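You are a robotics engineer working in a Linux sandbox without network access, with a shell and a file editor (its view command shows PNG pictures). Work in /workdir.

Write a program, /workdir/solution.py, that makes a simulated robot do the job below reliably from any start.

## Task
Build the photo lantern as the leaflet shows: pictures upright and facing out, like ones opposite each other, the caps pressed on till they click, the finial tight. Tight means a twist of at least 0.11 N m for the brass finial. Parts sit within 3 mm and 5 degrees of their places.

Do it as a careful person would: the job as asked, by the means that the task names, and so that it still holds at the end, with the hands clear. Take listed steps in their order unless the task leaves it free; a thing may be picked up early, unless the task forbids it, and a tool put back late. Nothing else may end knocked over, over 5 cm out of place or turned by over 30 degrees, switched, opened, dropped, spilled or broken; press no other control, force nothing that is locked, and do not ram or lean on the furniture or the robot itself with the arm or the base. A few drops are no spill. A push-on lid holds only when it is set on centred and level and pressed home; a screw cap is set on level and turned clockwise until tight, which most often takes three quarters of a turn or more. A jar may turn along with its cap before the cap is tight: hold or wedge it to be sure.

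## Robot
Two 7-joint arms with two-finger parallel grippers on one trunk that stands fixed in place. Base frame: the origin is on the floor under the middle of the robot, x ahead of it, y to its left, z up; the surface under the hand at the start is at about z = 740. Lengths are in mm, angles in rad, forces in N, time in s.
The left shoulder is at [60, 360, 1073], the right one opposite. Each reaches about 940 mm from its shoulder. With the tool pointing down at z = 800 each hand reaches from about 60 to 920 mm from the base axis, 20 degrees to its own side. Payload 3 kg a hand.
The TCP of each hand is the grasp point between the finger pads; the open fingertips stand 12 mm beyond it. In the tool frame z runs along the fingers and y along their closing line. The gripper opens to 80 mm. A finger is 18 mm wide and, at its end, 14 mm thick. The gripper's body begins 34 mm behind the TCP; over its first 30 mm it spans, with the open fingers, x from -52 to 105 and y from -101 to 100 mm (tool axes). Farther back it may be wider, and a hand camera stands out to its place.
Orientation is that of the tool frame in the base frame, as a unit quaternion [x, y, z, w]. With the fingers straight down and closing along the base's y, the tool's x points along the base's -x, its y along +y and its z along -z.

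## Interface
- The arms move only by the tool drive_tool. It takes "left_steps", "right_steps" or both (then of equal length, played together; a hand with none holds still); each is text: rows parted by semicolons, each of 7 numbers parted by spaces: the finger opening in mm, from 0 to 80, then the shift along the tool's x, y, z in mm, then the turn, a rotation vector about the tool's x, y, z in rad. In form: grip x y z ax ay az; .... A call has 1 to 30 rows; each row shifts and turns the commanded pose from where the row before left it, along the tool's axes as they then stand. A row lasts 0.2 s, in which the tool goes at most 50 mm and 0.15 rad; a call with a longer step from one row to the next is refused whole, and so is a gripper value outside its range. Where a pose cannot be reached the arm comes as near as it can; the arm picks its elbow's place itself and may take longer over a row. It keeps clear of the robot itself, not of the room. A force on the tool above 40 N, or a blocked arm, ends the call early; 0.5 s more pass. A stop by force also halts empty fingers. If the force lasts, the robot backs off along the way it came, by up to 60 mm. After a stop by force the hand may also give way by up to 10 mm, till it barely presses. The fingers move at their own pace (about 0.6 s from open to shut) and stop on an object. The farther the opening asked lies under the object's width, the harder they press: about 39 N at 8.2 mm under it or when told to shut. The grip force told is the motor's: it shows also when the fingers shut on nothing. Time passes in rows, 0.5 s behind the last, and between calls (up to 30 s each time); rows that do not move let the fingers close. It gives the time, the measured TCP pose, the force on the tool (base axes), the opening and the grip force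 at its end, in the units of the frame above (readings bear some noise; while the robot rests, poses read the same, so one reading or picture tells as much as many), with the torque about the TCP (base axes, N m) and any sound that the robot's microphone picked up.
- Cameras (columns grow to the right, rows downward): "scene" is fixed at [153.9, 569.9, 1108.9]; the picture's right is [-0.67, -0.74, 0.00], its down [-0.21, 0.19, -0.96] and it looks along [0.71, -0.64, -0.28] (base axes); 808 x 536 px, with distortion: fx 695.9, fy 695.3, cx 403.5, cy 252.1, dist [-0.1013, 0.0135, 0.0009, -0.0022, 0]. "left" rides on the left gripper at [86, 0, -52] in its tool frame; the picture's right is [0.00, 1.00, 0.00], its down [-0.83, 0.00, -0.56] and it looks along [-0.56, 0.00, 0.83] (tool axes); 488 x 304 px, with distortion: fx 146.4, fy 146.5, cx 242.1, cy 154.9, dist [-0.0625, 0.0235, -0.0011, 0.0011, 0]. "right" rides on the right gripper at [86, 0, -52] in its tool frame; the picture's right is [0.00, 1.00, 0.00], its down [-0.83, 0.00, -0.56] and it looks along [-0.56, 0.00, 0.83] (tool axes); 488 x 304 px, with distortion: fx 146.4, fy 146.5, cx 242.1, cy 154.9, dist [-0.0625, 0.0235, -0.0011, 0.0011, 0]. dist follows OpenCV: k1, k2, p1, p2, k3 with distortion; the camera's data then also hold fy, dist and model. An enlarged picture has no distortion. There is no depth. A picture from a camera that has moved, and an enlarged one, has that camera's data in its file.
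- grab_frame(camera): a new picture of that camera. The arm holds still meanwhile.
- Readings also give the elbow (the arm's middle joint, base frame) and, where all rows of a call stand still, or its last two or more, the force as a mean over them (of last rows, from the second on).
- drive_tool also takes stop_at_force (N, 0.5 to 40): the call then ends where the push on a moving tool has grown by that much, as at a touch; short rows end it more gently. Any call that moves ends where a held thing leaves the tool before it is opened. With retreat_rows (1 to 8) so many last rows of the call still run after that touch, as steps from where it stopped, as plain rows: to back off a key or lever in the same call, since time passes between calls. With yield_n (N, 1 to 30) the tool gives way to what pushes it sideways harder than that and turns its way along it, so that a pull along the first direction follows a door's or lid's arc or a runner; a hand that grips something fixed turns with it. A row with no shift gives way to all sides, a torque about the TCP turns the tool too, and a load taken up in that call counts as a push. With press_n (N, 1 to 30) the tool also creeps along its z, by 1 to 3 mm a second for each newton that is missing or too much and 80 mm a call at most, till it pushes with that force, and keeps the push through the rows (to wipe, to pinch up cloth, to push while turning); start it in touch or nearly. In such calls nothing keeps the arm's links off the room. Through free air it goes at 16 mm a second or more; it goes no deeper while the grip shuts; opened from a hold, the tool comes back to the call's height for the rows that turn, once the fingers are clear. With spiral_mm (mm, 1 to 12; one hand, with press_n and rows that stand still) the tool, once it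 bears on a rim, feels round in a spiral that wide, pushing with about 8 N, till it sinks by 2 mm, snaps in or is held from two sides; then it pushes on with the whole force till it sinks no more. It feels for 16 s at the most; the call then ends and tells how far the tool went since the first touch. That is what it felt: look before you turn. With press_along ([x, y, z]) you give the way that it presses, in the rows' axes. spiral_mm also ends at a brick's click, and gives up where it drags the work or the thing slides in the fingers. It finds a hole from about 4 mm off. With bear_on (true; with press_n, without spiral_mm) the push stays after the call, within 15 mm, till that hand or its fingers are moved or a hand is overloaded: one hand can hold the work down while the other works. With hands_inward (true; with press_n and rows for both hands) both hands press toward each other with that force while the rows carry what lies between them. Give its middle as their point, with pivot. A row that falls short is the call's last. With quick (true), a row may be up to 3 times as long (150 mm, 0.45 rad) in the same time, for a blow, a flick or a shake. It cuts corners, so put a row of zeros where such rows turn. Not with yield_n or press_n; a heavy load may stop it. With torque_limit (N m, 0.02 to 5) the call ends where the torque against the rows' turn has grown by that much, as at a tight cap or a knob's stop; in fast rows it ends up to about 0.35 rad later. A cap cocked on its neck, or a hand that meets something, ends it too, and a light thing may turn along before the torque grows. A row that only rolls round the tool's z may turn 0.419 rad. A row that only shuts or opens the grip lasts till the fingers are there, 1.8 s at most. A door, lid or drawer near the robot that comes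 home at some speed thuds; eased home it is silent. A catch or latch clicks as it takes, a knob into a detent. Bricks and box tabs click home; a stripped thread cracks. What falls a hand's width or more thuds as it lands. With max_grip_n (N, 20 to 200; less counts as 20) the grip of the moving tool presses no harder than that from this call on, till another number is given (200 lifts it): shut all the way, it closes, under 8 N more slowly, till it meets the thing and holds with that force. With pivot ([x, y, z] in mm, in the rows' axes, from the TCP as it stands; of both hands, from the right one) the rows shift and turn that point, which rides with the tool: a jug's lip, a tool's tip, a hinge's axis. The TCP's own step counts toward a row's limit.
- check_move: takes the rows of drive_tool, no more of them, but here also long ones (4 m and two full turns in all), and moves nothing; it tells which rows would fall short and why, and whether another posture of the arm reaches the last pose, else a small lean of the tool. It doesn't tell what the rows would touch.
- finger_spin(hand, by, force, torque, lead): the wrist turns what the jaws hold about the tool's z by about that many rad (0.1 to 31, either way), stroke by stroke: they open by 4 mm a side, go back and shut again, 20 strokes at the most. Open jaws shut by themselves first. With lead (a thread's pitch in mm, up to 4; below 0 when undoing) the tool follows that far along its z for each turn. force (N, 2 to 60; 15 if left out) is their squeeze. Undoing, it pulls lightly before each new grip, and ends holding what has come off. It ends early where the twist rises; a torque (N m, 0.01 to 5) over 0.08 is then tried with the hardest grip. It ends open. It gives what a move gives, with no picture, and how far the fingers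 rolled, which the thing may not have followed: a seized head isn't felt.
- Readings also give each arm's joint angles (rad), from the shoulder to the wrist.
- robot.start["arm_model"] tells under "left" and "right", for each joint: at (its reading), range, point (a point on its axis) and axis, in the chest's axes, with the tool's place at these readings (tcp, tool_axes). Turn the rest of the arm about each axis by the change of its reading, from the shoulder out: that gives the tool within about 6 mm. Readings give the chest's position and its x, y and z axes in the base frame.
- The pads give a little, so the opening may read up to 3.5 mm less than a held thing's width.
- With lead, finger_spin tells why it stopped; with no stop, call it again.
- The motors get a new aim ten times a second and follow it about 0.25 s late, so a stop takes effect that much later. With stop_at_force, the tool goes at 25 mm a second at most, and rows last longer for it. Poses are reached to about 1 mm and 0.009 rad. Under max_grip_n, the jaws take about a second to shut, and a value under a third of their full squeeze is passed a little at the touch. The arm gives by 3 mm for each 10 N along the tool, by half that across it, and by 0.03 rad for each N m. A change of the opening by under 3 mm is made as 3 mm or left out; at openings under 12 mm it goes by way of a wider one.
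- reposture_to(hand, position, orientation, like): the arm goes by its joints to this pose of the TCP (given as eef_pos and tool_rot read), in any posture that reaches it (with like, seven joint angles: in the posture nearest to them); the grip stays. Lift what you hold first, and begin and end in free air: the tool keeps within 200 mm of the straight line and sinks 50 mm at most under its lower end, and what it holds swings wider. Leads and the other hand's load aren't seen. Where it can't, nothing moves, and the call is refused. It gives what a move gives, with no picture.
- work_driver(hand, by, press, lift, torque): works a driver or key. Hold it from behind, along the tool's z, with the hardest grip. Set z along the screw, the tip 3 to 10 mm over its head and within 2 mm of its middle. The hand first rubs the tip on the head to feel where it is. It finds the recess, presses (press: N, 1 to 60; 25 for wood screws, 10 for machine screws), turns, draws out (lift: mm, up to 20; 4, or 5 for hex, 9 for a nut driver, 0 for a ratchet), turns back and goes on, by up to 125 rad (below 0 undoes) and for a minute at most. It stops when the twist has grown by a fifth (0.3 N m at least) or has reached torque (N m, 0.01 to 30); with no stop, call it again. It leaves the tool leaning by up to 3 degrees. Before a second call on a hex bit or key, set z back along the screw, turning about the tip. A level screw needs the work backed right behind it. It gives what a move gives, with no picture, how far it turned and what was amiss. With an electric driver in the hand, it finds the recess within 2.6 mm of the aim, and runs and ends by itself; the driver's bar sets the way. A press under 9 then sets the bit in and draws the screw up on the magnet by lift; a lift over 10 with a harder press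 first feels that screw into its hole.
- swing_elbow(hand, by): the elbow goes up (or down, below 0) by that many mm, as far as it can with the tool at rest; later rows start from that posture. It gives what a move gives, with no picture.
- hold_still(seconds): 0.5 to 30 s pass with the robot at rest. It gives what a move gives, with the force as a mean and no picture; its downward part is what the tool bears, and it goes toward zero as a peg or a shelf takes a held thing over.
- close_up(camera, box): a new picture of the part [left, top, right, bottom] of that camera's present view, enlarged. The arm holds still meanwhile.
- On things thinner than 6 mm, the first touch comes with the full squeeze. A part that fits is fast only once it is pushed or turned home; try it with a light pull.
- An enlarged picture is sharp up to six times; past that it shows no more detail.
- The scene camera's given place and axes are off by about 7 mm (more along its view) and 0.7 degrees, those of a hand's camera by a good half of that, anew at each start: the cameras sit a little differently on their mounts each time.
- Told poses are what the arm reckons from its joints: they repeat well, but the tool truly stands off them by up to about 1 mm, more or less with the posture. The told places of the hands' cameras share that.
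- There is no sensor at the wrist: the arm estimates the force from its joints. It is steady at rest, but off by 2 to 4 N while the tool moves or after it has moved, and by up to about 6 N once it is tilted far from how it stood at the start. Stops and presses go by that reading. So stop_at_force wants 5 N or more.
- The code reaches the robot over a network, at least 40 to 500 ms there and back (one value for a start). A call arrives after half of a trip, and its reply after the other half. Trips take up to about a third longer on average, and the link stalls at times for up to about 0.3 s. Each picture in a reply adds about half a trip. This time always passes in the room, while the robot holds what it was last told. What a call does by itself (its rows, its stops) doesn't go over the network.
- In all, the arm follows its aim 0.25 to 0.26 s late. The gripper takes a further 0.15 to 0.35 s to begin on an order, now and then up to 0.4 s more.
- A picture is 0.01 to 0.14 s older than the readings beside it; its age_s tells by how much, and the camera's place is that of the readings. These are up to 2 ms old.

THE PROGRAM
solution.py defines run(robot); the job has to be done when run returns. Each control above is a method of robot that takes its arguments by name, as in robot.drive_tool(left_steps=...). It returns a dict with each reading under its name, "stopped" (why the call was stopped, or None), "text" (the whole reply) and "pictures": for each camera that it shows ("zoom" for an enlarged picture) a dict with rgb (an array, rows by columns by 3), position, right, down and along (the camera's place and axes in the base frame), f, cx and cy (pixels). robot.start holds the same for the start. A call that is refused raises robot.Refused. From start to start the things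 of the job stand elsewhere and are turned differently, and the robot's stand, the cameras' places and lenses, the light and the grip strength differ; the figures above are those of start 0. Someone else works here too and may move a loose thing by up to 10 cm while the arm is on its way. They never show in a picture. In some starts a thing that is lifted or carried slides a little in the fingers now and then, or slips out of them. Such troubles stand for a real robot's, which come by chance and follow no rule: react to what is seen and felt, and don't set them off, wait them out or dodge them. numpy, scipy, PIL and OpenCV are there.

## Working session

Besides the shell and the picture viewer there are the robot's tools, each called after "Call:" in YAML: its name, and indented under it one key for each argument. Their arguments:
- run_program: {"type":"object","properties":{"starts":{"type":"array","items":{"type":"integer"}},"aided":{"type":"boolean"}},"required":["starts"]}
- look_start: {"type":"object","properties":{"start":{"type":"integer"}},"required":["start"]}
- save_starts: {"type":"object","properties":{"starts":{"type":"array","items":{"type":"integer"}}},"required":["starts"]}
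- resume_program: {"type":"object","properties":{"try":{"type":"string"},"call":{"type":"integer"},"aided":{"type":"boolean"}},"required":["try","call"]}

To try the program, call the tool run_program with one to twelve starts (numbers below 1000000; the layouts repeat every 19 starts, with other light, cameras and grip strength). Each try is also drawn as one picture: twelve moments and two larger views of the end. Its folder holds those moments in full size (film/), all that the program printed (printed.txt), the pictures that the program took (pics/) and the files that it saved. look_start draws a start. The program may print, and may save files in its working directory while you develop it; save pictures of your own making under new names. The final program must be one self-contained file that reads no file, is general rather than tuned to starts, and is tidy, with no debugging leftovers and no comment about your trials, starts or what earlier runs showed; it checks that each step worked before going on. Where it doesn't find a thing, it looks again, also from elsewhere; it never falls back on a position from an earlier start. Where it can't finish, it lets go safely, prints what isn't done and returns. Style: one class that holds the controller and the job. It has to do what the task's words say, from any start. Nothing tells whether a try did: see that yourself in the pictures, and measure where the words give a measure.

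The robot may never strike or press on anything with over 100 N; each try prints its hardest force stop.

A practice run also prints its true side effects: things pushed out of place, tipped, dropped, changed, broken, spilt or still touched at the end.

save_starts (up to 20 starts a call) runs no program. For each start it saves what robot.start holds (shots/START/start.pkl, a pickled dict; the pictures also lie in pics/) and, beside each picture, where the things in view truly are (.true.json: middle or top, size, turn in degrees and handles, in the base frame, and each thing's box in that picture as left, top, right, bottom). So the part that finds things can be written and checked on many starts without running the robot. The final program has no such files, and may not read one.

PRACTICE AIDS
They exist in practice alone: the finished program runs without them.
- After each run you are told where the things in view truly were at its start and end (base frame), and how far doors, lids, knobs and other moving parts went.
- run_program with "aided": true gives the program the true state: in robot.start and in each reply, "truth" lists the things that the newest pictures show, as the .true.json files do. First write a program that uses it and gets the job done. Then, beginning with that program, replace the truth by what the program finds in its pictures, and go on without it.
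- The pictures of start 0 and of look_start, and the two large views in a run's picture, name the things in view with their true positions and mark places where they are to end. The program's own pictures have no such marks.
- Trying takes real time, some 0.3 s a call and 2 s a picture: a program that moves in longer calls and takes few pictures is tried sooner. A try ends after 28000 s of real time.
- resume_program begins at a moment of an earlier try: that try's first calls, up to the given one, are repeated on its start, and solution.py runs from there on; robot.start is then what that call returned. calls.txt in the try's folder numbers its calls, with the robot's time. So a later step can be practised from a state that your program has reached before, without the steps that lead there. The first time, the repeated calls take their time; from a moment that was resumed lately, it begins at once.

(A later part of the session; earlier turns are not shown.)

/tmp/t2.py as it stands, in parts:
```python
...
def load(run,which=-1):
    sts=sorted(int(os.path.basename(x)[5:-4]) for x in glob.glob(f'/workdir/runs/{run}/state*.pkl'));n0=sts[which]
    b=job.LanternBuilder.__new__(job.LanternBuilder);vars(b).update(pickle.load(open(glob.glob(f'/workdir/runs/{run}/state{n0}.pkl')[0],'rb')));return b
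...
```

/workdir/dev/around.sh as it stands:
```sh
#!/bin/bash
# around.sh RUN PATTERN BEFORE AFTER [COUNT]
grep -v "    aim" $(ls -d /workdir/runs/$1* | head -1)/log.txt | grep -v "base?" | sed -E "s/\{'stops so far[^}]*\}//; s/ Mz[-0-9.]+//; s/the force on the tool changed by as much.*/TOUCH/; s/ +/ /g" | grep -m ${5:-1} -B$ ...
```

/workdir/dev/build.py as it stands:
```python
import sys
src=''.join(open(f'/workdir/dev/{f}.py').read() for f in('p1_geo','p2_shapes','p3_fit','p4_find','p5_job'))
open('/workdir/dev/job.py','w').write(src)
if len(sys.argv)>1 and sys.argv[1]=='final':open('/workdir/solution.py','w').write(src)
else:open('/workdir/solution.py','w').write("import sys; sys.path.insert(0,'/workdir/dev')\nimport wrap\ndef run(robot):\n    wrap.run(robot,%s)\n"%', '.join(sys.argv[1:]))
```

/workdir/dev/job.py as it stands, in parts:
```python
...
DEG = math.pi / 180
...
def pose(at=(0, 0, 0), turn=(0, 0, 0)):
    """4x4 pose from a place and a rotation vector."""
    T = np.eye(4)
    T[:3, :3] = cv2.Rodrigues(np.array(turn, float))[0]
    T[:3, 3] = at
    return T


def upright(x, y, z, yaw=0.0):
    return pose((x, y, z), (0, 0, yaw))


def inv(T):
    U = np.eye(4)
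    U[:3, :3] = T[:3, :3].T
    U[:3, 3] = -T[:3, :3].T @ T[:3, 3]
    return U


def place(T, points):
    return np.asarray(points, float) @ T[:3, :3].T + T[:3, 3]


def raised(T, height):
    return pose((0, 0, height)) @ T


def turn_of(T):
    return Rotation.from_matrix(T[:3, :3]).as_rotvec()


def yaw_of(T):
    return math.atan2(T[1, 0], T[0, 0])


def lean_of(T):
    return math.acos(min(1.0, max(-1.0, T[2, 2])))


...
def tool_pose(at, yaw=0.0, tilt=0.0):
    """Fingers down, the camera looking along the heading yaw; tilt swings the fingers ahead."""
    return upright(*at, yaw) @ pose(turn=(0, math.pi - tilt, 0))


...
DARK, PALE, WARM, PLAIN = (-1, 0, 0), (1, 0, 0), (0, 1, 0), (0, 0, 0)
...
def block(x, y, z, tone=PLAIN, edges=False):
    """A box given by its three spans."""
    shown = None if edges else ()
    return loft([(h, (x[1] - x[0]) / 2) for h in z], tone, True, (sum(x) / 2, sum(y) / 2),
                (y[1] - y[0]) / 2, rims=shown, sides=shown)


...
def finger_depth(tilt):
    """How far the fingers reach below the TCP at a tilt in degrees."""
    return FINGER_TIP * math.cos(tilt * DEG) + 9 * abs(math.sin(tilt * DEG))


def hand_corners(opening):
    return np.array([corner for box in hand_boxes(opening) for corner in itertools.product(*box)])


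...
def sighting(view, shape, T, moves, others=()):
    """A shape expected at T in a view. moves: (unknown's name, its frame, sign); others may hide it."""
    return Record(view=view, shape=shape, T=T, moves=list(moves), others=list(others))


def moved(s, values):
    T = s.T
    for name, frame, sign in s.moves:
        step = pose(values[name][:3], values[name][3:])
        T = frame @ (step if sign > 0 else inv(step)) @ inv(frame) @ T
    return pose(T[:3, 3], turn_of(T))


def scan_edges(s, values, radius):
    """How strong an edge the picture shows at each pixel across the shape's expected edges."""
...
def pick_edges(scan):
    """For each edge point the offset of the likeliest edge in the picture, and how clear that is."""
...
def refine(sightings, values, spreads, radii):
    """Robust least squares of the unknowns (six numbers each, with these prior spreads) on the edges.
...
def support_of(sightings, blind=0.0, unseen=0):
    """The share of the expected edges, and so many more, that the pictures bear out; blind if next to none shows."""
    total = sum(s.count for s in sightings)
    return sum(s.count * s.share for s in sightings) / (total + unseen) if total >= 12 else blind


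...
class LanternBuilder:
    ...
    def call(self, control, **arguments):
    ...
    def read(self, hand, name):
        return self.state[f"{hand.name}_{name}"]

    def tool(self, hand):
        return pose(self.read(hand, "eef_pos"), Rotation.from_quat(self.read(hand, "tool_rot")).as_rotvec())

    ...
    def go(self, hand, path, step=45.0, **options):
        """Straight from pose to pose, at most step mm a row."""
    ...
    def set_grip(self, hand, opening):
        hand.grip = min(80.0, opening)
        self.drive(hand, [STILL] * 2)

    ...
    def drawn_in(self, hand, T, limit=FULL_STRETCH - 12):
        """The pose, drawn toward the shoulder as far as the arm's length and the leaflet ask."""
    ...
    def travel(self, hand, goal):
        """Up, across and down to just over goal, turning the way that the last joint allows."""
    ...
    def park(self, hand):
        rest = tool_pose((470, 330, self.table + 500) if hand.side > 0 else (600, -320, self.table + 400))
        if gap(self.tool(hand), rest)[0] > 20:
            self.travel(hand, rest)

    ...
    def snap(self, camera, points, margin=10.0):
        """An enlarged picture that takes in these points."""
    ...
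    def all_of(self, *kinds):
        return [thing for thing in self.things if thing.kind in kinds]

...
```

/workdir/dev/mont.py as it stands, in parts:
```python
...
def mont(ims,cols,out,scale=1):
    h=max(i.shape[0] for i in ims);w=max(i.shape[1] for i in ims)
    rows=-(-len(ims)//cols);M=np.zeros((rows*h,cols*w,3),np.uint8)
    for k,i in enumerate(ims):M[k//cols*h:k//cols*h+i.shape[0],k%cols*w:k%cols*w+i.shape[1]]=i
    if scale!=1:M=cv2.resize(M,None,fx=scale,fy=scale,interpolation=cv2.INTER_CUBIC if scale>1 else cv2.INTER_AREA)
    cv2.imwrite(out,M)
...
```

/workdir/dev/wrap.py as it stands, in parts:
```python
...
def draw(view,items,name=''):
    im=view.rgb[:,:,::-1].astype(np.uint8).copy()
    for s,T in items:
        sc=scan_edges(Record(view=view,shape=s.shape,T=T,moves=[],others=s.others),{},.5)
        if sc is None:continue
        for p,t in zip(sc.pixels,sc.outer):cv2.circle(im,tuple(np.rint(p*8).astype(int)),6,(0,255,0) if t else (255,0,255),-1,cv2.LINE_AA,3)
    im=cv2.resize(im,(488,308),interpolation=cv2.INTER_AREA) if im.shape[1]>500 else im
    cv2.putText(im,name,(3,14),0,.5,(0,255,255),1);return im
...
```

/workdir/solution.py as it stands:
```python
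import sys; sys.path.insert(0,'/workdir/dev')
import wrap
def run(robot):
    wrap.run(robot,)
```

```bash
cd /workdir/dev; W=200 ./around.sh 029_start102 "WAY" 1 40 1 | grep -v "    aim" | head -50; W=200 ./around.sh 029_start101 "REPORT.*roof" 5 0 1 | grep -v "    aim"; grep -h WAY ../runs/029_*/log.txt
```

```text
==== dog call 312 real 406 cpu 38
WAY base [-34.64 20. 0. ]
#313 t338.7 r travel<park<reach_for n13 p[600.7,-319.3,1140.6] F[-1.5,-0.9,0.0] w27.8/0.1 q1.96,0.07 
#314 t342.1 l travel<reach_for<grasp n14 p[728.8,87.9,897.1] F[0.1,-0.5,-1.2] w18.9/0.1 q1.45,-0.90 
 fit60 locate<follow 1.00 l1.00/19 thing=[-0.04 -1.04 0.04 0. 0. -2.71]
#316 t343.6 l reach_for<grasp<drag n3 p[728.4,87.1,889.3] F[-0.2,-0.6,0.4] w18.9/0.0 q1.45,-0.90 
 fit61 locate<follow 1.00 l1.00/19 l1.00/19 thing=[-0.02 0.04 0.1 0. 0. 0.87]
#318 t345.4 l reach_for<grasp<drag n3 {'stop_at_force': 9} p[728.9,87.4,864.1] F[-0.8,-0.6,-0.1] w18.9/0.0 q1.45,-0.90 
#319 t346.7 l set_grip<grasp<drag<drag n2 p[729.1,87.5,865.2] F[-0.4,-0.6,2.0] w5.0/25.0 q1.45,-0.90 
#320 t349.3 l drag<drag<draw_in n10 {'stop_at_force': 25} p[694.8,106.3,863.8] F[3.6,-2.8,0.5] w5.0/25.0 q1.66,-0.90 
#321 t350.5 l set_grip<let_go<drag<drag n2 p[694.2,107.2,865.0] F[0.2,-0.4,0.0] w18.9/0.0 q1.67,-0.90 
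#322 t351.9 l let_go<drag<drag n4 p[694.4,107.6,894.3] F[0.3,-0.5,-0.7] w18.9/0.0 q1.66,-0.91 
#323 t355.3 l travel<survey<find_base n14 p[620.1,190.0,1030.9] F[0.5,-1.0,-0.9] w79.8/0.1 q2.16,0.37 
#330 t358.9 l travel<park<survey n9 p[470.7,330.1,1240.5] F[1.3,0.3,-1.5] w79.8/0.2 q2.10,0.10 
#331 t360.9 r travel<survey<find_base n7 p[619.4,-188.8,1030.2] F[-1.2,0.6,0.0] w80.0/0.0 q2.15,0.38 
#338 t365.9 r travel<park<survey n7 p[600.7,-318.7,1140.5] F[-1.1,-0.6,0.6] w80.0/0.1 q1.96,0.07 
#339 t368.3 l travel<survey<find_base n9 p[660.1,260.1,1030.5] F[0.4,0.7,0.6] w79.8/0.1 q2.08,0.20 
#346 t371.8 l travel<park<survey n9 p[470.4,329.8,1240.9] F[0.1,-0.2,0.7] w79.8/0.0 q2.10,0.11 
#347 t373.6 r travel<survey<find_base n6 p[659.8,-259.2,1030.0] F[-0.5,0.0,0.8] w80.0/0.0 q2.08,0.22 
#354 t378.5 r travel<park<survey n6 p[600.2,-318.8,1140.2] F[0.5,-0.3,0.4] w80.0/0.2 q1.96,0.07 
#355 t381.1 l travel<survey<find_base n10 p[570.1,130.1,1030.3] F[-0.4,0.0,-0.4] w79.8/0.1 q2.24,0.53 
#362 t384.9 l travel<park<survey n10 p[470.0,329.7,1241.0] F[0.3,-0.7,0.1] w79.8/0.2 q2.10,0.10 
#363 t387.1 r travel<survey<find_base n8 p[570.1,-129.1,1030.3] F[0.4,0.3,-0.4] w80.0/0.0 q2.24,0.53 
REPORT Setback: the base is not to be seen. | call 369
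#370 t392.4 r travel<park<survey n8 p[599.2,-320.7,1140.2] F[-0.7,0.3,-0.6] w80.0/0.1 q1.96,0.07 
#371 t394.8 l travel<survey<find_base n9 p[618.3,189.4,1029.7] F[-0.4,-0.5,-1.1] w79.8/0.0 q2.16,0.38 
#378 t398.3 l travel<park<survey n9 p[470.3,330.1,1241.0] F[0.6,0.2,-0.3] w79.8/0.1 q2.10,0.10 
#379 t400.3 r travel<survey<find_base n7 p[620.1,-189.3,1031.2] F[-1.0,-0.4,0.2] w80.0/0.1 q2.16,0.38 
#386 t405.5 r travel<park<survey n7 p[600.2,-320.3,1141.2] F[-1.0,-0.3,-1.1] w80.0/0.0 q1.96,0.07 
#387 t407.9 l travel<survey<find_base n9 p[659.5,260.1,1030.4] F[0.1,-0.3,-0.7] w79.8/0.2 q2.08,0.21 
#394 t411.5 l travel<park<survey n9 p[469.8,330.2,1240.5] F[0.6,-0.2,0.0] w79.8/0.0 q2.10,0.10 
#395 t413.3 r travel<survey<find_base n6 p[659.9,-259.8,1030.8] F[-0.1,-0.6,0.8] w80.0/0.1 q2.08,0.22 
#402 t418.1 r travel<park<survey n6 p[600.1,-320.0,1140.7] F[-0.7,0.1,0.4] w80.0/0.0 q1.96,0.07 
#403 t420.8 l travel<survey<find_base n10 p[570.5,130.2,1030.4] F[-0.4,0.1,-1.0] w79.8/0.0 q2.24,0.53 
#410 t424.6 l travel<park<survey n10 p[470.1,330.1,1240.4] F[-0.7,-0.2,-0.8] w79.8/0.0 q2.10,0.10 
#411 t426.8 r travel<survey<find_base n8 p[569.7,-129.7,1031.0] F[-0.9,-0.9,-0.7] w80.0/0.1 q2.24,0.54 
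REPORT Setback: the base is not to be seen. | call 417
#418 t431.9 r travel<park<survey n8 p[600.2,-320.3,1140.3] F[0.0,0.4,-0.3] w80.0/0.0 q1.96,0.07 
#419 t434.4 l travel<survey<find_base n9 p[619.5,190.9,1030.6] F[1.0,-1.2,-0.2] w79.8/0.0 q2.15,0.38 
#426 t438.1 l travel<park<survey n9 p[469.6,330.1,1240.5] F[0.9,-0.2,0.4] w79.8/0.0 q2.10,0.09 
#427 t440.1 r travel<survey<find_base n7 p[619.7,-189.6,1030.3] F[-0.1,-0.4,0.1] w80.0/0.0 q2.16,0.38 
#434 t444.9 r travel<park<survey n7 p[599.8,-320.2,1140.5] F[0.0,0.9,0.0] w80.0/0.1 q1.96,0.07 
PLAN roof right cost 3.3 from [ 720.87 -162.11 740.42] seat [ 0. 0. 113.] tilt 5 spot [ 0. 0. 44.24] yaw 66>53 stretch 597 654 lean -0 (0.2s)
#714 t1036.1 r travel<reach_for<grasp n8 p[720.9,-162.9,906.3] F[-2.0,0.3,0.0] w36.1/0.1 q1.68,-0.91 
 fit128 locate<follow 0.84 r0.84/122 thing=[ 0.34 -0.36 -0.09 -0. 0. 0.1 ]
#716 t1038.9 r reach_for<grasp<take n6 p[721.3,-162.8,815.5] F[-1.8,-1.0,0.4] w36.1/0.1 q1.67,-0.92 
 fit129 locate<follow 0.39 r0.84/122 r0.00/138 thing=[ 0.01 0.03 -0.08 -0. 0. 0.1 ]
REPORT Setback: the roof is not where it was. | call 717
WAY base [-34.64  20.     0.  ]
WAY base [-11.   -19.05   0.  ]
WAY hills [-40.   0.   0.]
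WAY post [-34.64 -20.     0.  ]
WAY hills [-40.   0.   0.]
```

```bash
cd /workdir/dev; ls ../runs/029_start15/state* ../runs/029_start116/state* ../runs/029_start119/state* | xargs -n1 basename | tr '\n' ' '; cat mont.py; python3 - <<'E'
import cv2,glob,numpy as np
ims=[]
for r in('029_start116','029_start119'):
    f=sorted(glob.glob(f'/workdir/runs/{r}/film/*'));print([x.split('/')[-1] for x in f][-4:])
    im=cv2.imread(f'/workdir/runs/{r}/film.png');ims.append(im[600:])
cv2.imwrite('/tmp/a.png',np.vstack(ims))
E
grep -h "==== hills" ../runs/029_start{15,116,119}/log.txt
```

```text
state132.pkl state166.pkl state202.pkl state254.pkl state289.pkl state325.pkl state383.pkl state430.pkl state458.pkl state561.pkl state624.pkl state688.pkl state752.pkl state816.pkl state97.pkl state123.pkl state164.pkl state200.pkl state239.pkl state277.pkl state303.pkl state346.pkl state375.pkl state433.pkl state482.pkl state514.pkl state532.pkl state552.pkl state570.pkl state588.pkl state81.pkl state123.pkl state157.pkl state197.pkl state239.pkl state274.pkl state309.pkl state388.pkl state437.pkl state465.pkl state560.pkl state623.pkl state687.pkl state751.pkl state81.pkl state815.pkl import pickle,sys,cv2,numpy as np,glob
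def mont(ims,cols,out,scale=1):
    h=max(i.shape[0] for i in ims);w=max(i.shape[1] for i in ims)
    rows=-(-len(ims)//cols);M=np.zeros((rows*h,cols*w,3),np.uint8)
    for k,i in enumerate(ims):M[k//cols*h:k//cols*h+i.shape[0],k%cols*w:k%cols*w+i.shape[1]]=i
    if scale!=1:M=cv2.resize(M,None,fx=scale,fy=scale,interpolation=cv2.INTER_CUBIC if scale>1 else cv2.INTER_AREA)
    cv2.imwrite(out,M)
if __name__=='__main__':
    d=sys.argv[1];S=pickle.load(open(glob.glob(f'/workdir/runs/{d}*/shots.pkl')[0],'rb'));cols=int(sys.argv[2]);sc=float(sys.argv[3])
    ims=[]
    for n in S:
        if len(sys.argv)>4 and not any(n.startswith(a) for a in sys.argv[4:]):continue
        i=S[n]['rgb'][:,:,::-1].copy();cv2.putText(i,n,(3,14),0,.5,(0,255,255),1);ims.append(i)
    mont(ims,cols,'/tmp/a.png',sc)
['08_666s.png', '09_778s.png', '10_909s.png', '11_1035s.png']
['08_429s.png', '09_598s.png', '10_702s.png', '11_793s.png']
==== hills call 437 real 927 cpu 200
==== hills call 465 real 959 cpu 206
==== hills call 560 real 1058 cpu 213
==== hills call 623 real 1104 cpu 219
==== hills call 687 real 1149 cpu 225
==== hills call 751 real 1198 cpu 231
==== hills call 815 real 1243 cpu 236
==== hills call 430 real 707 cpu 62
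==== hills call 458 real 749 cpu 68
==== hills call 561 real 877 cpu 75
==== hills call 624 real 931 cpu 81
==== hills call 688 real 983 cpu 86
==== hills call 752 real 1033 cpu 91
==== hills call 816 real 1087 cpu 97
==== hills call 482 real 780 cpu 82
==== hills call 514 real 820 cpu 87
==== hills call 532 real 843 cpu 93
==== hills call 552 real 868 cpu 98
==== hills call 570 real 892 cpu 104
==== hills call 588 real 920 cpu 110
```

View /tmp/a.png

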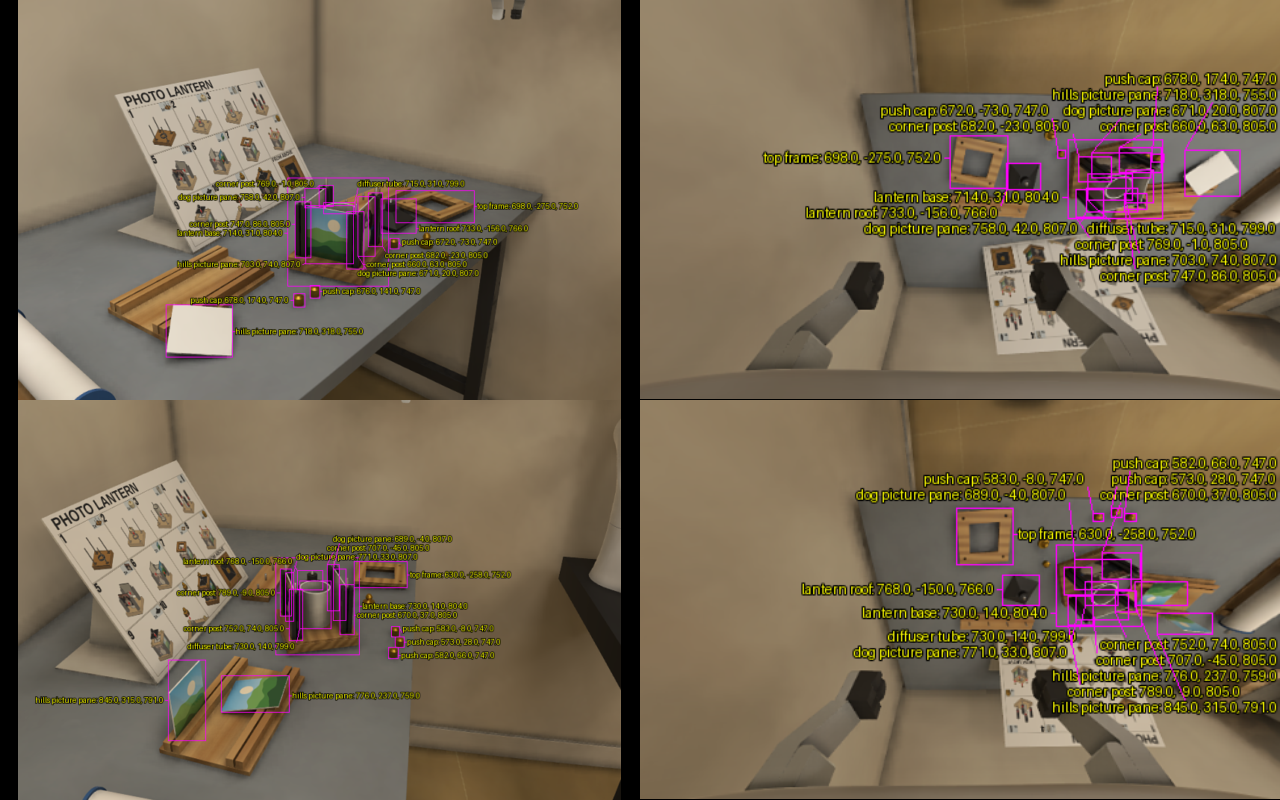

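```bash
cd /workdir/dev; cat > /tmp/x1.py <<'E'
def main(b):
    at=np.array([725,217,755.]);hand=b.hands[0];b.park(b.hands[1]);hand.grip=80.;views=[]
    for yaw in math.atan2(*(at - hand.shoulder)[1::-1]) + hand.side * np.array([50, -20, -90]) * DEG:
        spot = place(upright(*at[:2], b.table, yaw), (-30, 0, 160))
        b.travel(hand, b.drawn_in(hand, tool_pose(spot, yaw)))
        views.append(b.snap(hand.name, (*at[:2], b.table + 20), 65))
    rails=b.all_of('rail');b.log([(r.T[:3,3],yaw_of(r.T)/DEG) for r in rails])
    c=np.mean([r.T[:3,3] for r in rails],axis=0);R=upright(*c,yaw_of(rails[0].T))
    for y,yaw,tilt in((150,-90,10),(100,-60,0),(60,0,10)):
        T=tool_pose(place(R,(-50-40*(yaw==0),y,100)),yaw_of(R)+yaw*DEG,tilt*DEG)
        b.travel(hand,T);b.go(hand,[T])
        views.append(b.snap(hand.name,place(R,(-45,105,0)),35));views.append(b.snap(hand.name,place(R,(0,60,0)),80))
    pickle.dump((views,b.things,b.table,R),open('v.pkl','wb'))
    from mont import mont
    mont([v.rgb[:,:,::-1].astype(np.uint8) for v in views],3,'/tmp/a.png')
E
python3 build.py "'029_start15',560,'/tmp/x1.py'"
```

```text
(no output)
```

Call:
resume_program:
  try: "029_start15"
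  call: 560

```text
start 15: the program ran to its end; ended at 680 s after 20 calls; force stops 0; side effects: none; picture: runs/030_start15/film.png
truly, at the start (base frame, mm): lantern base middle [766.0, 2.0, 804.0], turned -86.0 degrees; battery tea light middle [707.0, 171.0, 760.0], turned -144.0 degrees; diffuser tube middle [682.0, 283.0, 775.0], turned 175.0 degrees; top frame middle [676.0, -261.0, 752.0], turned -112.0 degrees; lantern roof middle [740.0, -128.0, 766.0], turned -90.0 degrees; corner post middle [859.0, -155.0, 798.0], turned -99.0 degrees; dog picture pane middle [810.0, 263.0, 791.0], turned -97.0 degrees; corner post middle [851.0, -210.0, 798.0], turned -99.0 degrees; hills picture pane middle [797.0, 151.0, 791.0], turned -97.0 degrees; corner post middle [842.0, -266.0, 798.0], turned -99.0 degrees; dog picture pane middle [886.0, 141.0, 791.0], turned -97.0 degrees; corner post middle [834.0, -321.0, 798.0], turned -99.0 degrees; hills picture pane middle [900.0, 252.0, 791.0], turned -97.0 degrees; push cap middle [701.0, 107.0, 747.0], turned 145.0 degrees; push cap middle [651.0, 82.0, 747.0], turned 164.0 degrees; push cap middle [656.0, -5.0, 747.0], turned 153.0 degrees
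truly, at the end (base frame, mm): lantern base middle [766.0, 2.0, 804.0], turned -86.0 degrees; battery tea light middle [767.0, 2.0, 784.0], turned -95.0 degrees; diffuser tube middle [767.0, 2.0, 799.0], turned -135.0 degrees; top frame middle [676.0, -261.0, 752.0], turned -112.0 degrees; lantern roof middle [740.0, -128.0, 766.0], turned -90.0 degrees; corner post middle [808.0, 50.0, 805.0], turned -85.0 degrees; dog picture pane middle [812.0, 5.0, 807.0], turned 94.0 degrees; corner post middle [815.0, -40.0, 805.0], turned -86.0 degrees; hills picture pane middle [725.0, 217.0, 755.0], turned -97.0 degrees; corner post middle [719.0, 44.0, 805.0], turned 4.0 degrees; dog picture pane middle [722.0, -1.0, 807.0], turned -86.0 degrees; corner post middle [725.0, -46.0, 805.0], turned -87.0 degrees; hills picture pane middle [763.0, 46.0, 807.0], turned -176.0 degrees; push cap middle [701.0, 107.0, 747.0], turned 145.0 degrees; push cap middle [651.0, 82.0, 747.0], turned 164.0 degrees; push cap middle [656.0, -5.0, 747.0], turned 153.0 degrees
```

View /tmp/a.png

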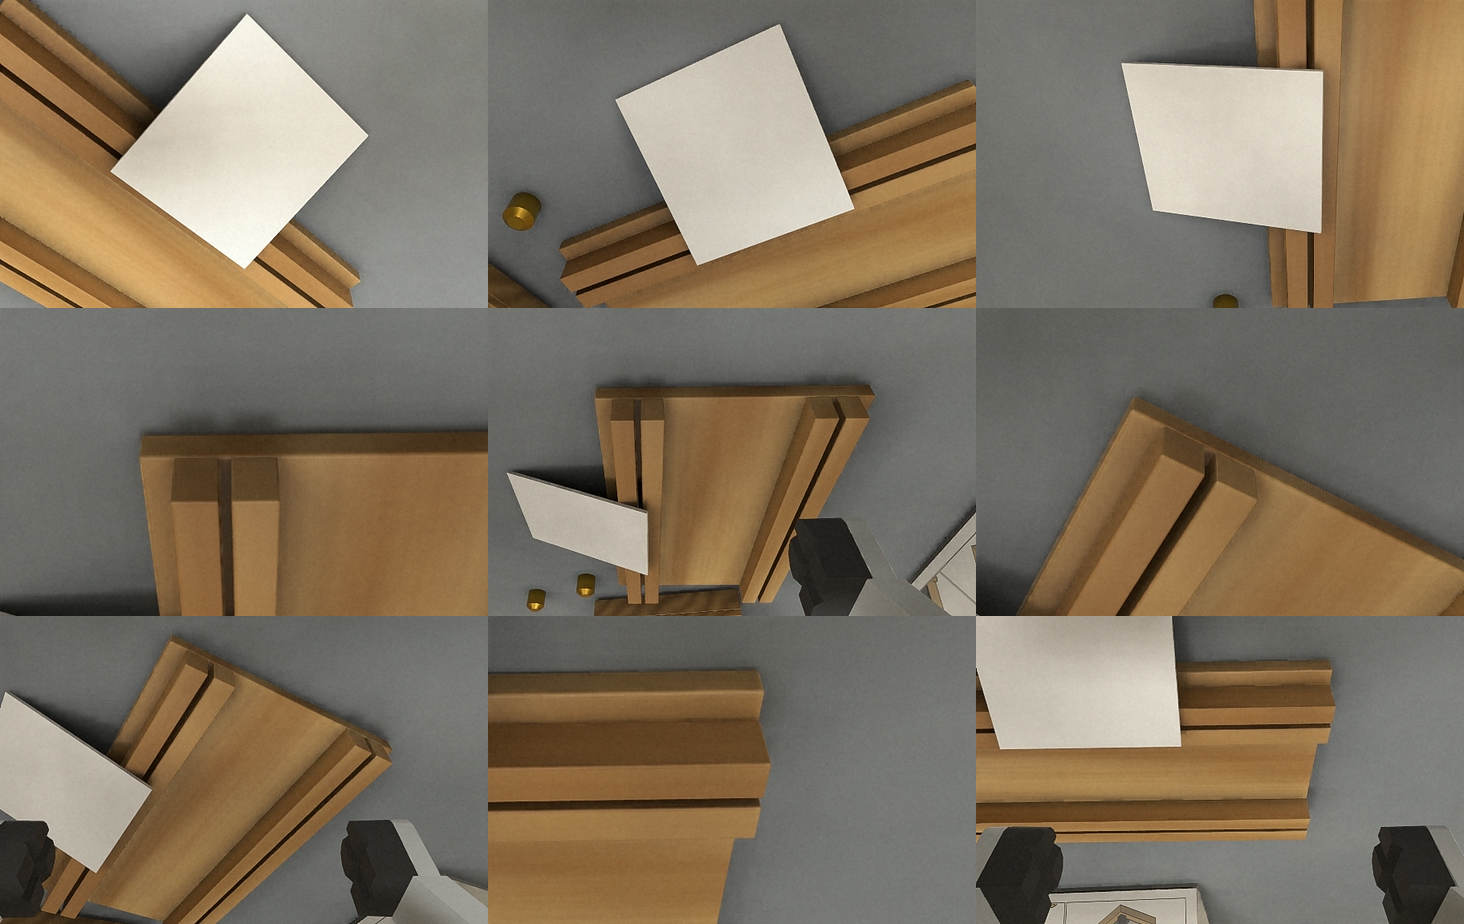

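```bash
cd /workdir/dev; cat > /tmp/m1.py <<'E'
import sys;sys.path.insert(0,'/workdir/dev')
from wrap import *
from mont import mont
views,things,table,R=pickle.load(open('/workdir/runs/030_start15/v.pkl','rb'));print(table,R[:3,3],yaw_of(R)/DEG)
def fit(shape,T,views,spread,radii=(8,5,3,2,1.2,.7),others=()):
    v={'t':np.zeros(6)};S=[sighting(w,shape,T,[('t',T,1)],list(others)+w.hands) for w in views]
    refine(S,v,{'t':np.array(spread)},radii)
    res=[]
    for s in S:
        sc=scan_edges(s,v,.8)
        if sc is None:continue
        o,c=pick_edges(sc);res+=list(np.abs(o/sc.scale)[c>.5])
    return moved(S[0],v),support_of(S),np.mean(res),S
T0=pose((725,217,755))@pose(turn=(0,0,-7*DEG))@pose(turn=(0,70*DEG,0))
for w,h in((38.8,43),(39.1,43),(39.25,43),(39.4,43),(39.55,43),(39.7,43),(39.4,42.7),(39.4,43.3)):
    sh=[block((-1.1,1.1),(-w,w),(-h,h),PALE,edges=True)]
    T,s,r,S=fit(sh,T0,views[:3]+views[4:5]+views[6:7],[5,5,5,.1,.1,.1]);print(w,h,T[:3,3],round(s,2),round(r,3),round(lean_of(T)/DEG,1))
P=(sh,T)
def rack(px=65,py=115,g=1.6,o=11.6,ry=115,top=14):
    return [block((-px,px),(-py,py),(-8,0),WARM,True)]+[block(sorted((c+s*g,c+s*o)),(-ry,ry),(0,top),WARM,True) for c in(45,-45) for s in(1,-1)]
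best=dict(px=65,py=115,g=1.6,o=11.6,top=14);T=R
for it in range(2):
  for k,d in(('py',1),('px',1),('o',.4),('g',.2),('top',.5)):
    L=[]
    for j in(-3,-2,-1,0,1,2,3):
        p=dict(best);p[k]+=j*d;U,s,r,S=fit(rack(ry=p['py'],**p),T,views,[3,3,1,0,0,.03],(4,2,1.2,.7),[P]);L.append((s-r*.3,p[k],U))
    _,best[k],T=max(L,key=lambda x:x[0]);print(k,[f'{b:.1f}:{a:.2f}' for a,b,_ in L])
print(best,T[:3,3]);U,s,r,S=fit(rack(ry=best['py'],**best),T,views,[3,3,1,0,0,.03],(2,1.2,.7),[P])
mont([draw(x.view,[(x,U),(sighting(x.view,P[0],P[1],[]),P[1])]) for x in S],3,'/tmp/a.png')
E
python3 /tmp/m1.py
```

```text
740.736528410671 [809.25 202.33 748.74] -8.234398131083465
38.8 43 [725.96 216.89 755.72] 0.79 0.282 70.9
39.1 43 [725.96 216.65 755.64] 0.95 0.203 71.0
39.25 43 [725.97 216.67 755.61] 0.94 0.154 71.1
39.4 43 [725.98 216.65 755.56] 0.92 0.134 71.1
39.55 43 [726.   216.57 755.47] 0.88 0.145 71.1
39.7 43 [726.02 216.44 755.37] 0.85 0.178 71.1
39.4 42.7 [725.94 216.67 755.71] 0.94 0.171 71.3
39.4 43.3 [725.87 216.65 755.39] 0.76 0.261 70.9
py ['112.0:0.41', '113.0:0.34', '114.0:0.33', '115.0:0.33', '116.0:0.33', '117.0:0.33', '118.0:0.32']
px ['62.0:0.34', '63.0:0.33', '64.0:0.42', '65.0:0.41', '66.0:0.34', '67.0:0.34', '68.0:0.34']
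o ['10.4:0.32', '10.8:0.33', '11.2:0.36', '11.6:0.42', '12.0:0.44', '12.4:0.41', '12.8:0.32']
g ['1.0:0.33', '1.2:0.39', '1.4:0.42', '1.6:0.44', '1.8:0.42', '2.0:0.33', '2.2:0.29']
top ['12.5:0.39', '13.0:0.40', '13.5:0.42', '14.0:0.44', '14.5:0.42', '15.0:0.38', '15.5:0.34']
py ['109.0:0.44', '110.0:0.43', '111.0:0.44', '112.0:0.44', '113.0:0.44', '114.0:0.44', '115.0:0.44']
px ['61.0:0.40', '62.0:0.36', '63.0:0.36', '64.0:0.44', '65.0:0.44', '66.0:0.34', '67.0:0.36']
o ['10.8:0.33', '11.2:0.36', '11.6:0.43', '12.0:0.44', '12.4:0.41', '12.8:0.32', '13.2:0.28']
g ['1.0:0.33', '1.2:0.39', '1.4:0.42', '1.6:0.44', '1.8:0.42', '2.0:0.33', '2.2:0.29']
top ['12.5:0.38', '13.0:0.40', '13.5:0.42', '14.0:0.44', '14.5:0.42', '15.0:0.38', '15.5:0.34']
{'px': 64, 'py': 111, 'g': 1.6, 'o': 12.0, 'top': 14.0} [806.19 200.69 748.82]
```

View /tmp/a.png

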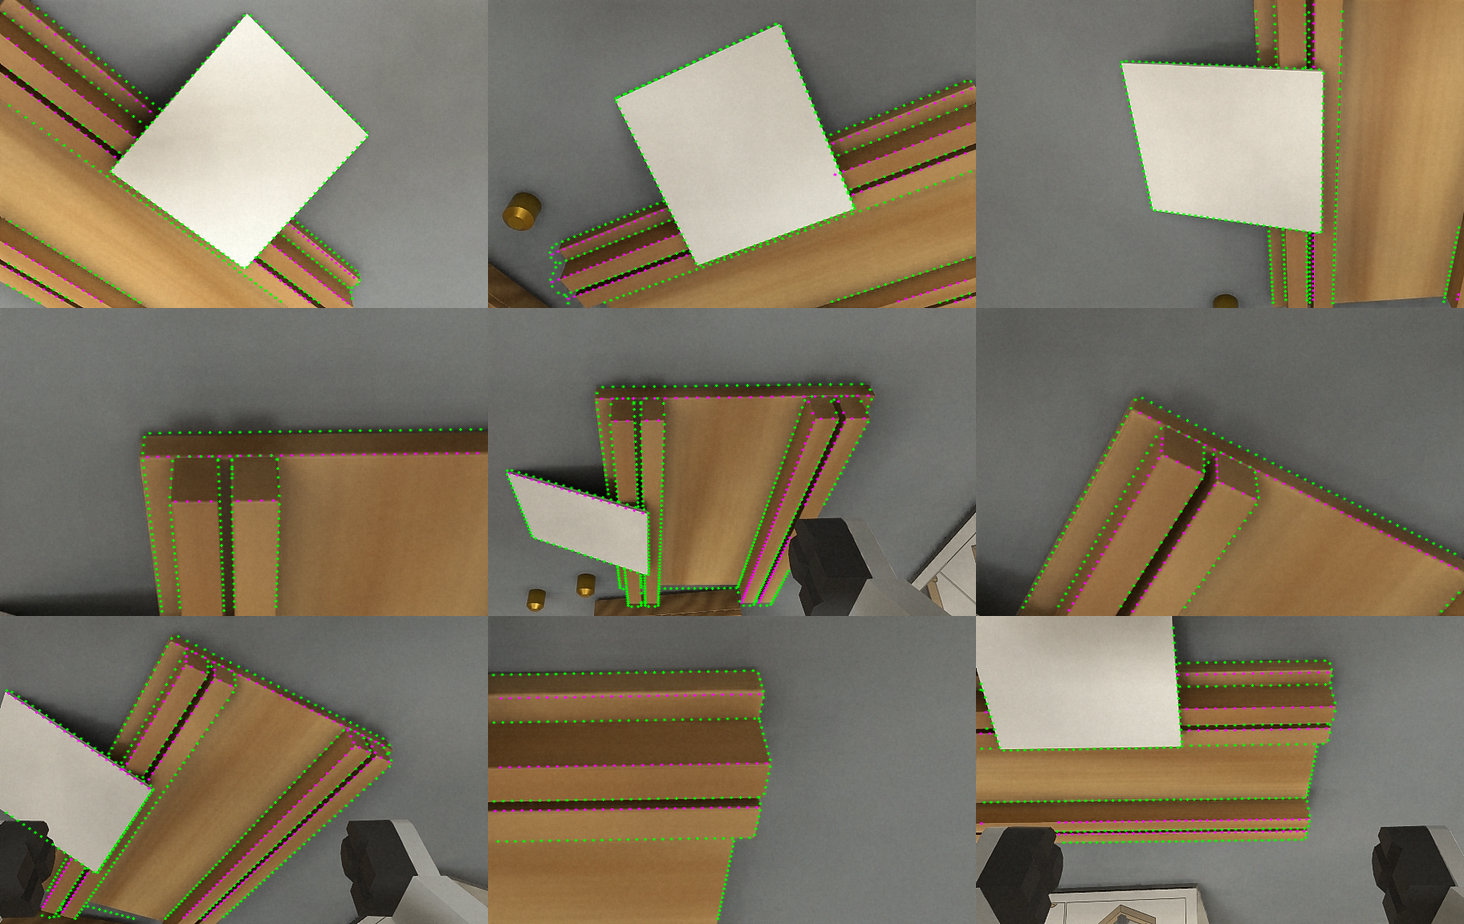

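```bash
cd /workdir/dev; cat > /tmp/x2.py <<'E'
from mont import mont
SH=[block((-1.2,1.2),(-39.4,39.4),(-43,43),PALE,edges=True)]
ims=[]
def fit(T,views,spread,radii=(8,5,3,2,1.2,.7)):
    v={'t':np.zeros(6)};S=[sighting(w,SH,T,[('t',T,1)],w.hands) for w in views]
    refine(S,v,{'t':np.array(spread)},radii);return moved(S[0],v),support_of(S)
def shot(b,T):
    v=b.snap('scene',place(T,[(0,0,0)]),70);ims.append(v.rgb[:,:,::-1].astype(np.uint8)[::1,::1]);ims[-1]=cv2.resize(ims[-1],(488,324))
def pick(b,hand,P,along,tilt,depth,flip):
    # P: middle, x normal. N: frame with z the upper normal, x along the length
    n=P[:3,0]*np.sign(P[2,0]);x=P[:3,2]*flip
    def NN(P):
        n=P[:3,0]*np.sign(P[2,0]);x=P[:3,2]*flip;N=np.eye(4);N[:3,:3]=np.c_[x,np.cross(n,x),n];N[:3,3]=P[:3,3];return N
    g=lambda d:tool_pose((along,0,finger_depth(tilt)+1.2-d),0,tilt*DEG)
    hand.grip=80.;b.travel(hand,NN(P)@g(0));views=[b.snap(hand.name,P[:3,3],60)]
    P,s=fit(P,views,[.5,3,3,.03,.003,.003]);b.go(hand,[NN(P)@raised(g(0),20)]);views.append(b.snap(hand.name,P[:3,3],50))
    P,s=fit(P,views,[.5,1,1,.01,.003,.003],(2,1,.7));N=NN(P);b.log('pane',P[:3,3],s)
    piv=pose((along,40,0));roll=piv@pose(turn=(-.06,0,0))@inv(piv);d=min(depth,3)
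    out=lambda y,z:pose((0,y,z))
    r=b.go(hand,[N@out(3,6)@roll@g(d),N@out(3,0)@roll@g(d),N@out(-1.3,0)@roll@g(d),N@out(-1.2,0)@g(d),N@out(-1.2,0)@g(depth)],1.5,stop_at_force=8)
    b.log('STOP',r,(inv(N@g(depth))@b.tool(hand))[:3,3]);shot(b,P)
    b.call('drive_tool',left_steps='0 0 0 0 0 0 0;0 0 0 0 0 0 0',max_grip_n=20);hand.grip=0
    H=inv(b.tool(hand))@N@out(-1.2,0)@inv(N)@P
    b.go(hand,[raised(hand.aim,40)],8);shot(b,P)
    v=[b.snap(hand.name,(b.tool(hand)@H)[:3,3],50),b.snap('scene',(b.tool(hand)@H)[:3,3],60)];ims.append(v[0].rgb[:,:,::-1].astype(np.uint8))
    Q,s=fit(b.tool(hand)@H,v,[3,1,3,.02,.1,.02]);b.log('HELD',s,b.read(hand,'width'),(inv(b.tool(hand)@H)@Q)[:3,3],turn_of(inv(b.tool(hand)@H)@Q))
    return H
def lay(b,hand,H,yaw):
    now=b.tool(hand)@H;P=upright(640,270,b.table+1.2,yaw)@pose(turn=(0,90*DEG*np.sign(-now[2,0]),0))
    if (P[:3,2]@now[:3,2])<0:P=P@pose(turn=(math.pi,0,0))
    b.travel(hand,P@inv(H));low=place(P@inv(H),hand_corners(80))[:,2].min()
    b.go(hand,[raised(P@inv(H),max(0,b.table+.5-low)+10)]);b.go(hand,[raised(P@inv(H),max(0,b.table+.5-low))],2,stop_at_force=8);b.set_grip(hand,80);b.go(hand,[raised(hand.aim,40)],8)
    return P
def main(b):
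    hand=b.hands[0];b.park(b.hands[1])
    try:
        P=pose((725.98,216.65,755.56))@pose(turn=(0,0,-7*DEG))@pose(turn=(0,71*DEG,0))
        views=pickle.load(open('/workdir/runs/030_start15/v.pkl','rb'))[0];P,s=fit(P,views[:3],[3,3,3,.1,.1,.1])
        H=pick(b,hand,P,-10,0,6,1)
        for tilt in(0,30,50):
            P=lay(b,hand,H,0);H=pick(b,hand,P,-25,tilt,2.0,np.sign(P[0,2]))
    finally:mont(ims,3,'/tmp/a.png',.8)
E
python3 build.py "'029_start15',560,'/tmp/x2.py'"
```

```text
(no output)
```

Call:
resume_program:
  try: "029_start15"
  call: 560

```text
start 15: the program ran to its end; ended at 757 s after 71 calls; force stops 0; side effects: none; picture: runs/031_start15/film.png
truly, at the start (base frame, mm): lantern base middle [766.0, 2.0, 804.0], turned -86.0 degrees; battery tea light middle [707.0, 171.0, 760.0], turned -144.0 degrees; diffuser tube middle [682.0, 283.0, 775.0], turned 175.0 degrees; top frame middle [676.0, -261.0, 752.0], turned -112.0 degrees; lantern roof middle [740.0, -128.0, 766.0], turned -90.0 degrees; corner post middle [859.0, -155.0, 798.0], turned -99.0 degrees; dog picture pane middle [810.0, 263.0, 791.0], turned -97.0 degrees; corner post middle [851.0, -210.0, 798.0], turned -99.0 degrees; hills picture pane middle [797.0, 151.0, 791.0], turned -97.0 degrees; corner post middle [842.0, -266.0, 798.0], turned -99.0 degrees; dog picture pane middle [886.0, 141.0, 791.0], turned -97.0 degrees; corner post middle [834.0, -321.0, 798.0], turned -99.0 degrees; hills picture pane middle [900.0, 252.0, 791.0], turned -97.0 degrees; push cap middle [701.0, 107.0, 747.0], turned 145.0 degrees; push cap middle [651.0, 82.0, 747.0], turned 164.0 degrees; push cap middle [656.0, -5.0, 747.0], turned 153.0 degrees
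truly, at the end (base frame, mm): lantern base middle [766.0, 2.0, 804.0], turned -86.0 degrees; battery tea light middle [767.0, 2.0, 784.0], turned -95.0 degrees; diffuser tube middle [767.0, 2.0, 799.0], turned -135.0 degrees; top frame middle [676.0, -261.0, 752.0], turned -112.0 degrees; lantern roof middle [740.0, -128.0, 766.0], turned -90.0 degrees; corner post middle [808.0, 50.0, 805.0], turned -85.0 degrees; dog picture pane middle [812.0, 5.0, 807.0], turned 94.0 degrees; corner post middle [815.0, -40.0, 805.0], turned -86.0 degrees; hills picture pane middle [639.0, 271.0, 741.0], turned -90.0 degrees; corner post middle [719.0, 44.0, 805.0], turned 4.0 degrees; dog picture pane middle [722.0, -1.0, 807.0], turned -86.0 degrees; corner post middle [725.0, -46.0, 805.0], turned -87.0 degrees; hills picture pane middle [763.0, 46.0, 807.0], turned -176.0 degrees; push cap middle [701.0, 107.0, 747.0], turned 145.0 degrees; push cap middle [651.0, 82.0, 747.0], turned 164.0 degrees; push cap middle [656.0, -5.0, 747.0], turned 153.0 degrees
```

```bash
cd /workdir/runs; grep -v "   aim" 031_start15/log.txt | cut -c1-170 | grep -v "travel<" | tail -50
```

```text
#563 t658.7 l pick n5  p[705.9,219.2,782.9] F[-0.2,1.9,0.1] Mz-0.25 w79.6/0.1 q1.97,-0.11  
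pane [725.94 216.78 755.7 ] 0.8801498127340824
#565 t664.1 l pick n22 {'stop_at_force': 8} p[713.5,217.2,759.1] F[-1.0,1.9,-1.3] Mz-0.23 w79.6/0.0 q1.91,-0.11  
STOP None [ 0.65 -1.15 -0.49]
#567 t665.9 l pick<<module> n2 {'max_grip_n': 20} p[713.5,217.2,759.2] F[-1.0,1.9,-1.1] Mz-0.23 w78.0/18.9 q1.91,-0.10  
#568 t668.0 l pick n7  p[714.0,217.0,798.9] F[-1.4,1.2,0.4] Mz-0.36 w78.0/18.7 q1.95,-0.09  
HELD 0.7783018867924528 78.0 [-0.35 -0.16 -1.02] [-0.    0.01  0.  ]
    TEXT left hand out of reach, approached as far as the arm can: row 1
#575 t675.4 l lay n6  p[629.4,270.2,762.6] F[0.0,1.2,0.5] Mz0.05 w78.0/19.2 q2.07,-0.05  
#576 t677.1 l lay n5 {'stop_at_force': 8} p[629.6,269.5,752.9] F[0.3,-0.1,0.4] Mz-0.27 w78.0/18.7 q2.06,-0.06  
#577 t678.2 l set_grip<lay n2  p[629.5,269.6,752.9] F[0.2,-0.2,0.4] Mz-0.28 w80.1/0.1 q2.06,-0.06  
#578 t680.5 l lay n8  p[629.6,269.7,792.8] F[0.4,1.3,-0.9] Mz-0.17 w80.1/0.0 q2.09,-0.03  
    TEXT left hand out of reach, approached as far as the arm can: row 1
#583 t686.5 l pick n5  p[615.3,269.8,774.4] F[-0.8,0.0,0.1] Mz-0.05 w80.1/0.0 q2.13,-0.05  
pane [639.82 269.63 741.79] 1.0
#585 t691.7 l pick n21 {'stop_at_force': 8} p[615.2,268.1,753.2] F[-0.2,-0.3,-0.4] Mz-0.03 w80.1/0.1 q2.12,-0.06  
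STOP None [-0.35 -1.57 -0.63]
#587 t693.5 l pick<<module> n2 {'max_grip_n': 20} p[615.3,268.2,753.3] F[-0.2,-0.2,-0.4] Mz-0.03 w78.0/19.0 q2.12,-0.06  
#588 t695.6 l pick n7  p[615.7,268.1,792.6] F[0.2,-0.4,-0.4] Mz0.02 w78.0/18.7 q2.15,-0.03  
HELD 0.7536231884057971 78.0 [-0.36 -0.09 -0.9 ] [-0.01 -0.   -0.  ]
    TEXT left hand out of reach, approached as far as the arm can: row 1
#595 t702.4 l lay n6  p[615.9,270.4,762.6] F[-0.3,-0.7,0.7] Mz0.11 w78.0/19.0 q2.13,-0.05  
#596 t704.1 l lay n5 {'stop_at_force': 8} p[615.8,270.0,754.1] F[0.7,-0.5,0.6] Mz0.02 w78.0/18.8 q2.13,-0.07  
#597 t705.7 l set_grip<lay n2  p[615.8,270.0,754.0] F[0.1,-0.2,-0.1] Mz-0.02 w80.1/0.0 q2.12,-0.06  
#598 t708.0 l lay n8  p[615.5,270.0,793.8] F[0.1,0.7,-0.1] Mz-0.23 w80.1/0.0 q2.16,-0.03  
#601 t712.5 l pick n5  p[615.0,269.9,777.2] F[-2.3,1.2,-1.3] Mz-0.05 w80.1/0.0 q2.39,0.21  
pane [640.98 270.34 741.82] 0.8571428571428571
#603 t717.5 l pick n20 {'stop_at_force': 8} p[616.5,269.1,755.8] F[0.1,2.3,1.2] Mz-0.04 w79.9/0.1 q2.35,0.21  
STOP None [-0.54 -0.84  0.01]
#605 t719.3 l pick<<module> n2 {'max_grip_n': 20} p[616.2,269.1,755.8] F[-0.5,1.7,-0.9] Mz-0.1 w77.9/18.6 q2.35,0.21  
#606 t721.6 l pick n8  p[616.2,268.8,795.5] F[-2.1,0.5,-1.5] Mz-0.42 w77.9/19.0 q2.41,0.20  
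HELD 0.6236559139784946 77.9 [-0.15 -0.07 -1.56] [-0.   -0.    0.01]
#611 t726.4 l lay n6  p[615.3,270.2,765.2] F[-0.4,1.5,-1.1] Mz-0.33 w77.9/18.9 q2.37,0.18  
#612 t728.0 l lay n5 {'stop_at_force': 8} p[615.6,270.2,755.9] F[-1.6,0.8,0.6] Mz-0.28 w78.0/19.6 q2.36,0.17  
#613 t729.6 l set_grip<lay n2  p[615.6,270.2,755.9] F[-1.9,0.9,-0.2] Mz-0.24 w80.1/0.0 q2.36,0.17  
#614 t732.0 l lay n8  p[615.6,270.6,796.0] F[-1.0,0.7,-1.0] Mz-0.31 w80.1/0.1 q2.41,0.16  
    TEXT left hand out of reach, approached as far as the arm can: row 1
#619 t737.6 l pick n6  p[614.9,269.9,937.3] F[-1.7,0.8,-0.6] Mz-0.18 w80.1/0.1 q2.59,0.33  {'left hand out of reach, approached as far as the arm can': 'row 1 (row 1: joi
pane [639.   270.22 742.  ] 1.0
#621 t744.2 l pick n30 {'stop_at_force': 8} p[618.8,267.8,914.7] F[-2.4,2.1,-0.4] Mz-0.12 w80.1/0.0 q2.56,0.33  {'left hand out of reach, approached as far as the arm can
#622 t745.7 l pick n30 {'stop_at_force': 8} p[619.1,268.3,911.5] F[-2.3,2.0,-0.8] Mz-0.26 w80.1/0.0 q2.56,0.34  {'left hand out of reach, approached as far as the arm can
#623 t747.2 l pick n30 {'stop_at_force': 8} p[619.1,268.0,909.0] F[-2.5,2.8,0.3] Mz-0.3 w80.1/0.1 q2.56,0.35  {'left hand out of reach, approached as far as the arm can':
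#624 t748.7 l pick n30 {'stop_at_force': 8} p[619.6,268.6,906.2] F[-2.8,1.7,-1.0] Mz-0.32 w80.1/0.0 q2.55,0.34  {'left hand out of reach, approached as far as the arm can
#625 t750.8 l pick n7 {'stop_at_force': 8} p[619.6,263.5,902.1] F[-2.5,2.5,-1.4] Mz-0.4 w80.1/0.1 q2.54,0.29  
STOP None [-115.89   -6.62  -89.98]
#627 t754.2 l pick<<module> n2 {'max_grip_n': 20} p[619.6,263.4,902.1] F[-3.1,1.5,-1.2] Mz-0.39 w0.0/8.8 q2.54,0.28  
#628 t756.3 l pick n7  p[619.2,263.2,941.3] F[-2.7,1.2,-0.5] Mz-0.3 w0.0/9.1 q2.56,0.18  
HELD 0.1795774647887324 0.0 [-0.25  0.1   2.17] [ 0.05 -0.1   0.05]
END real 90 cpu 2
```

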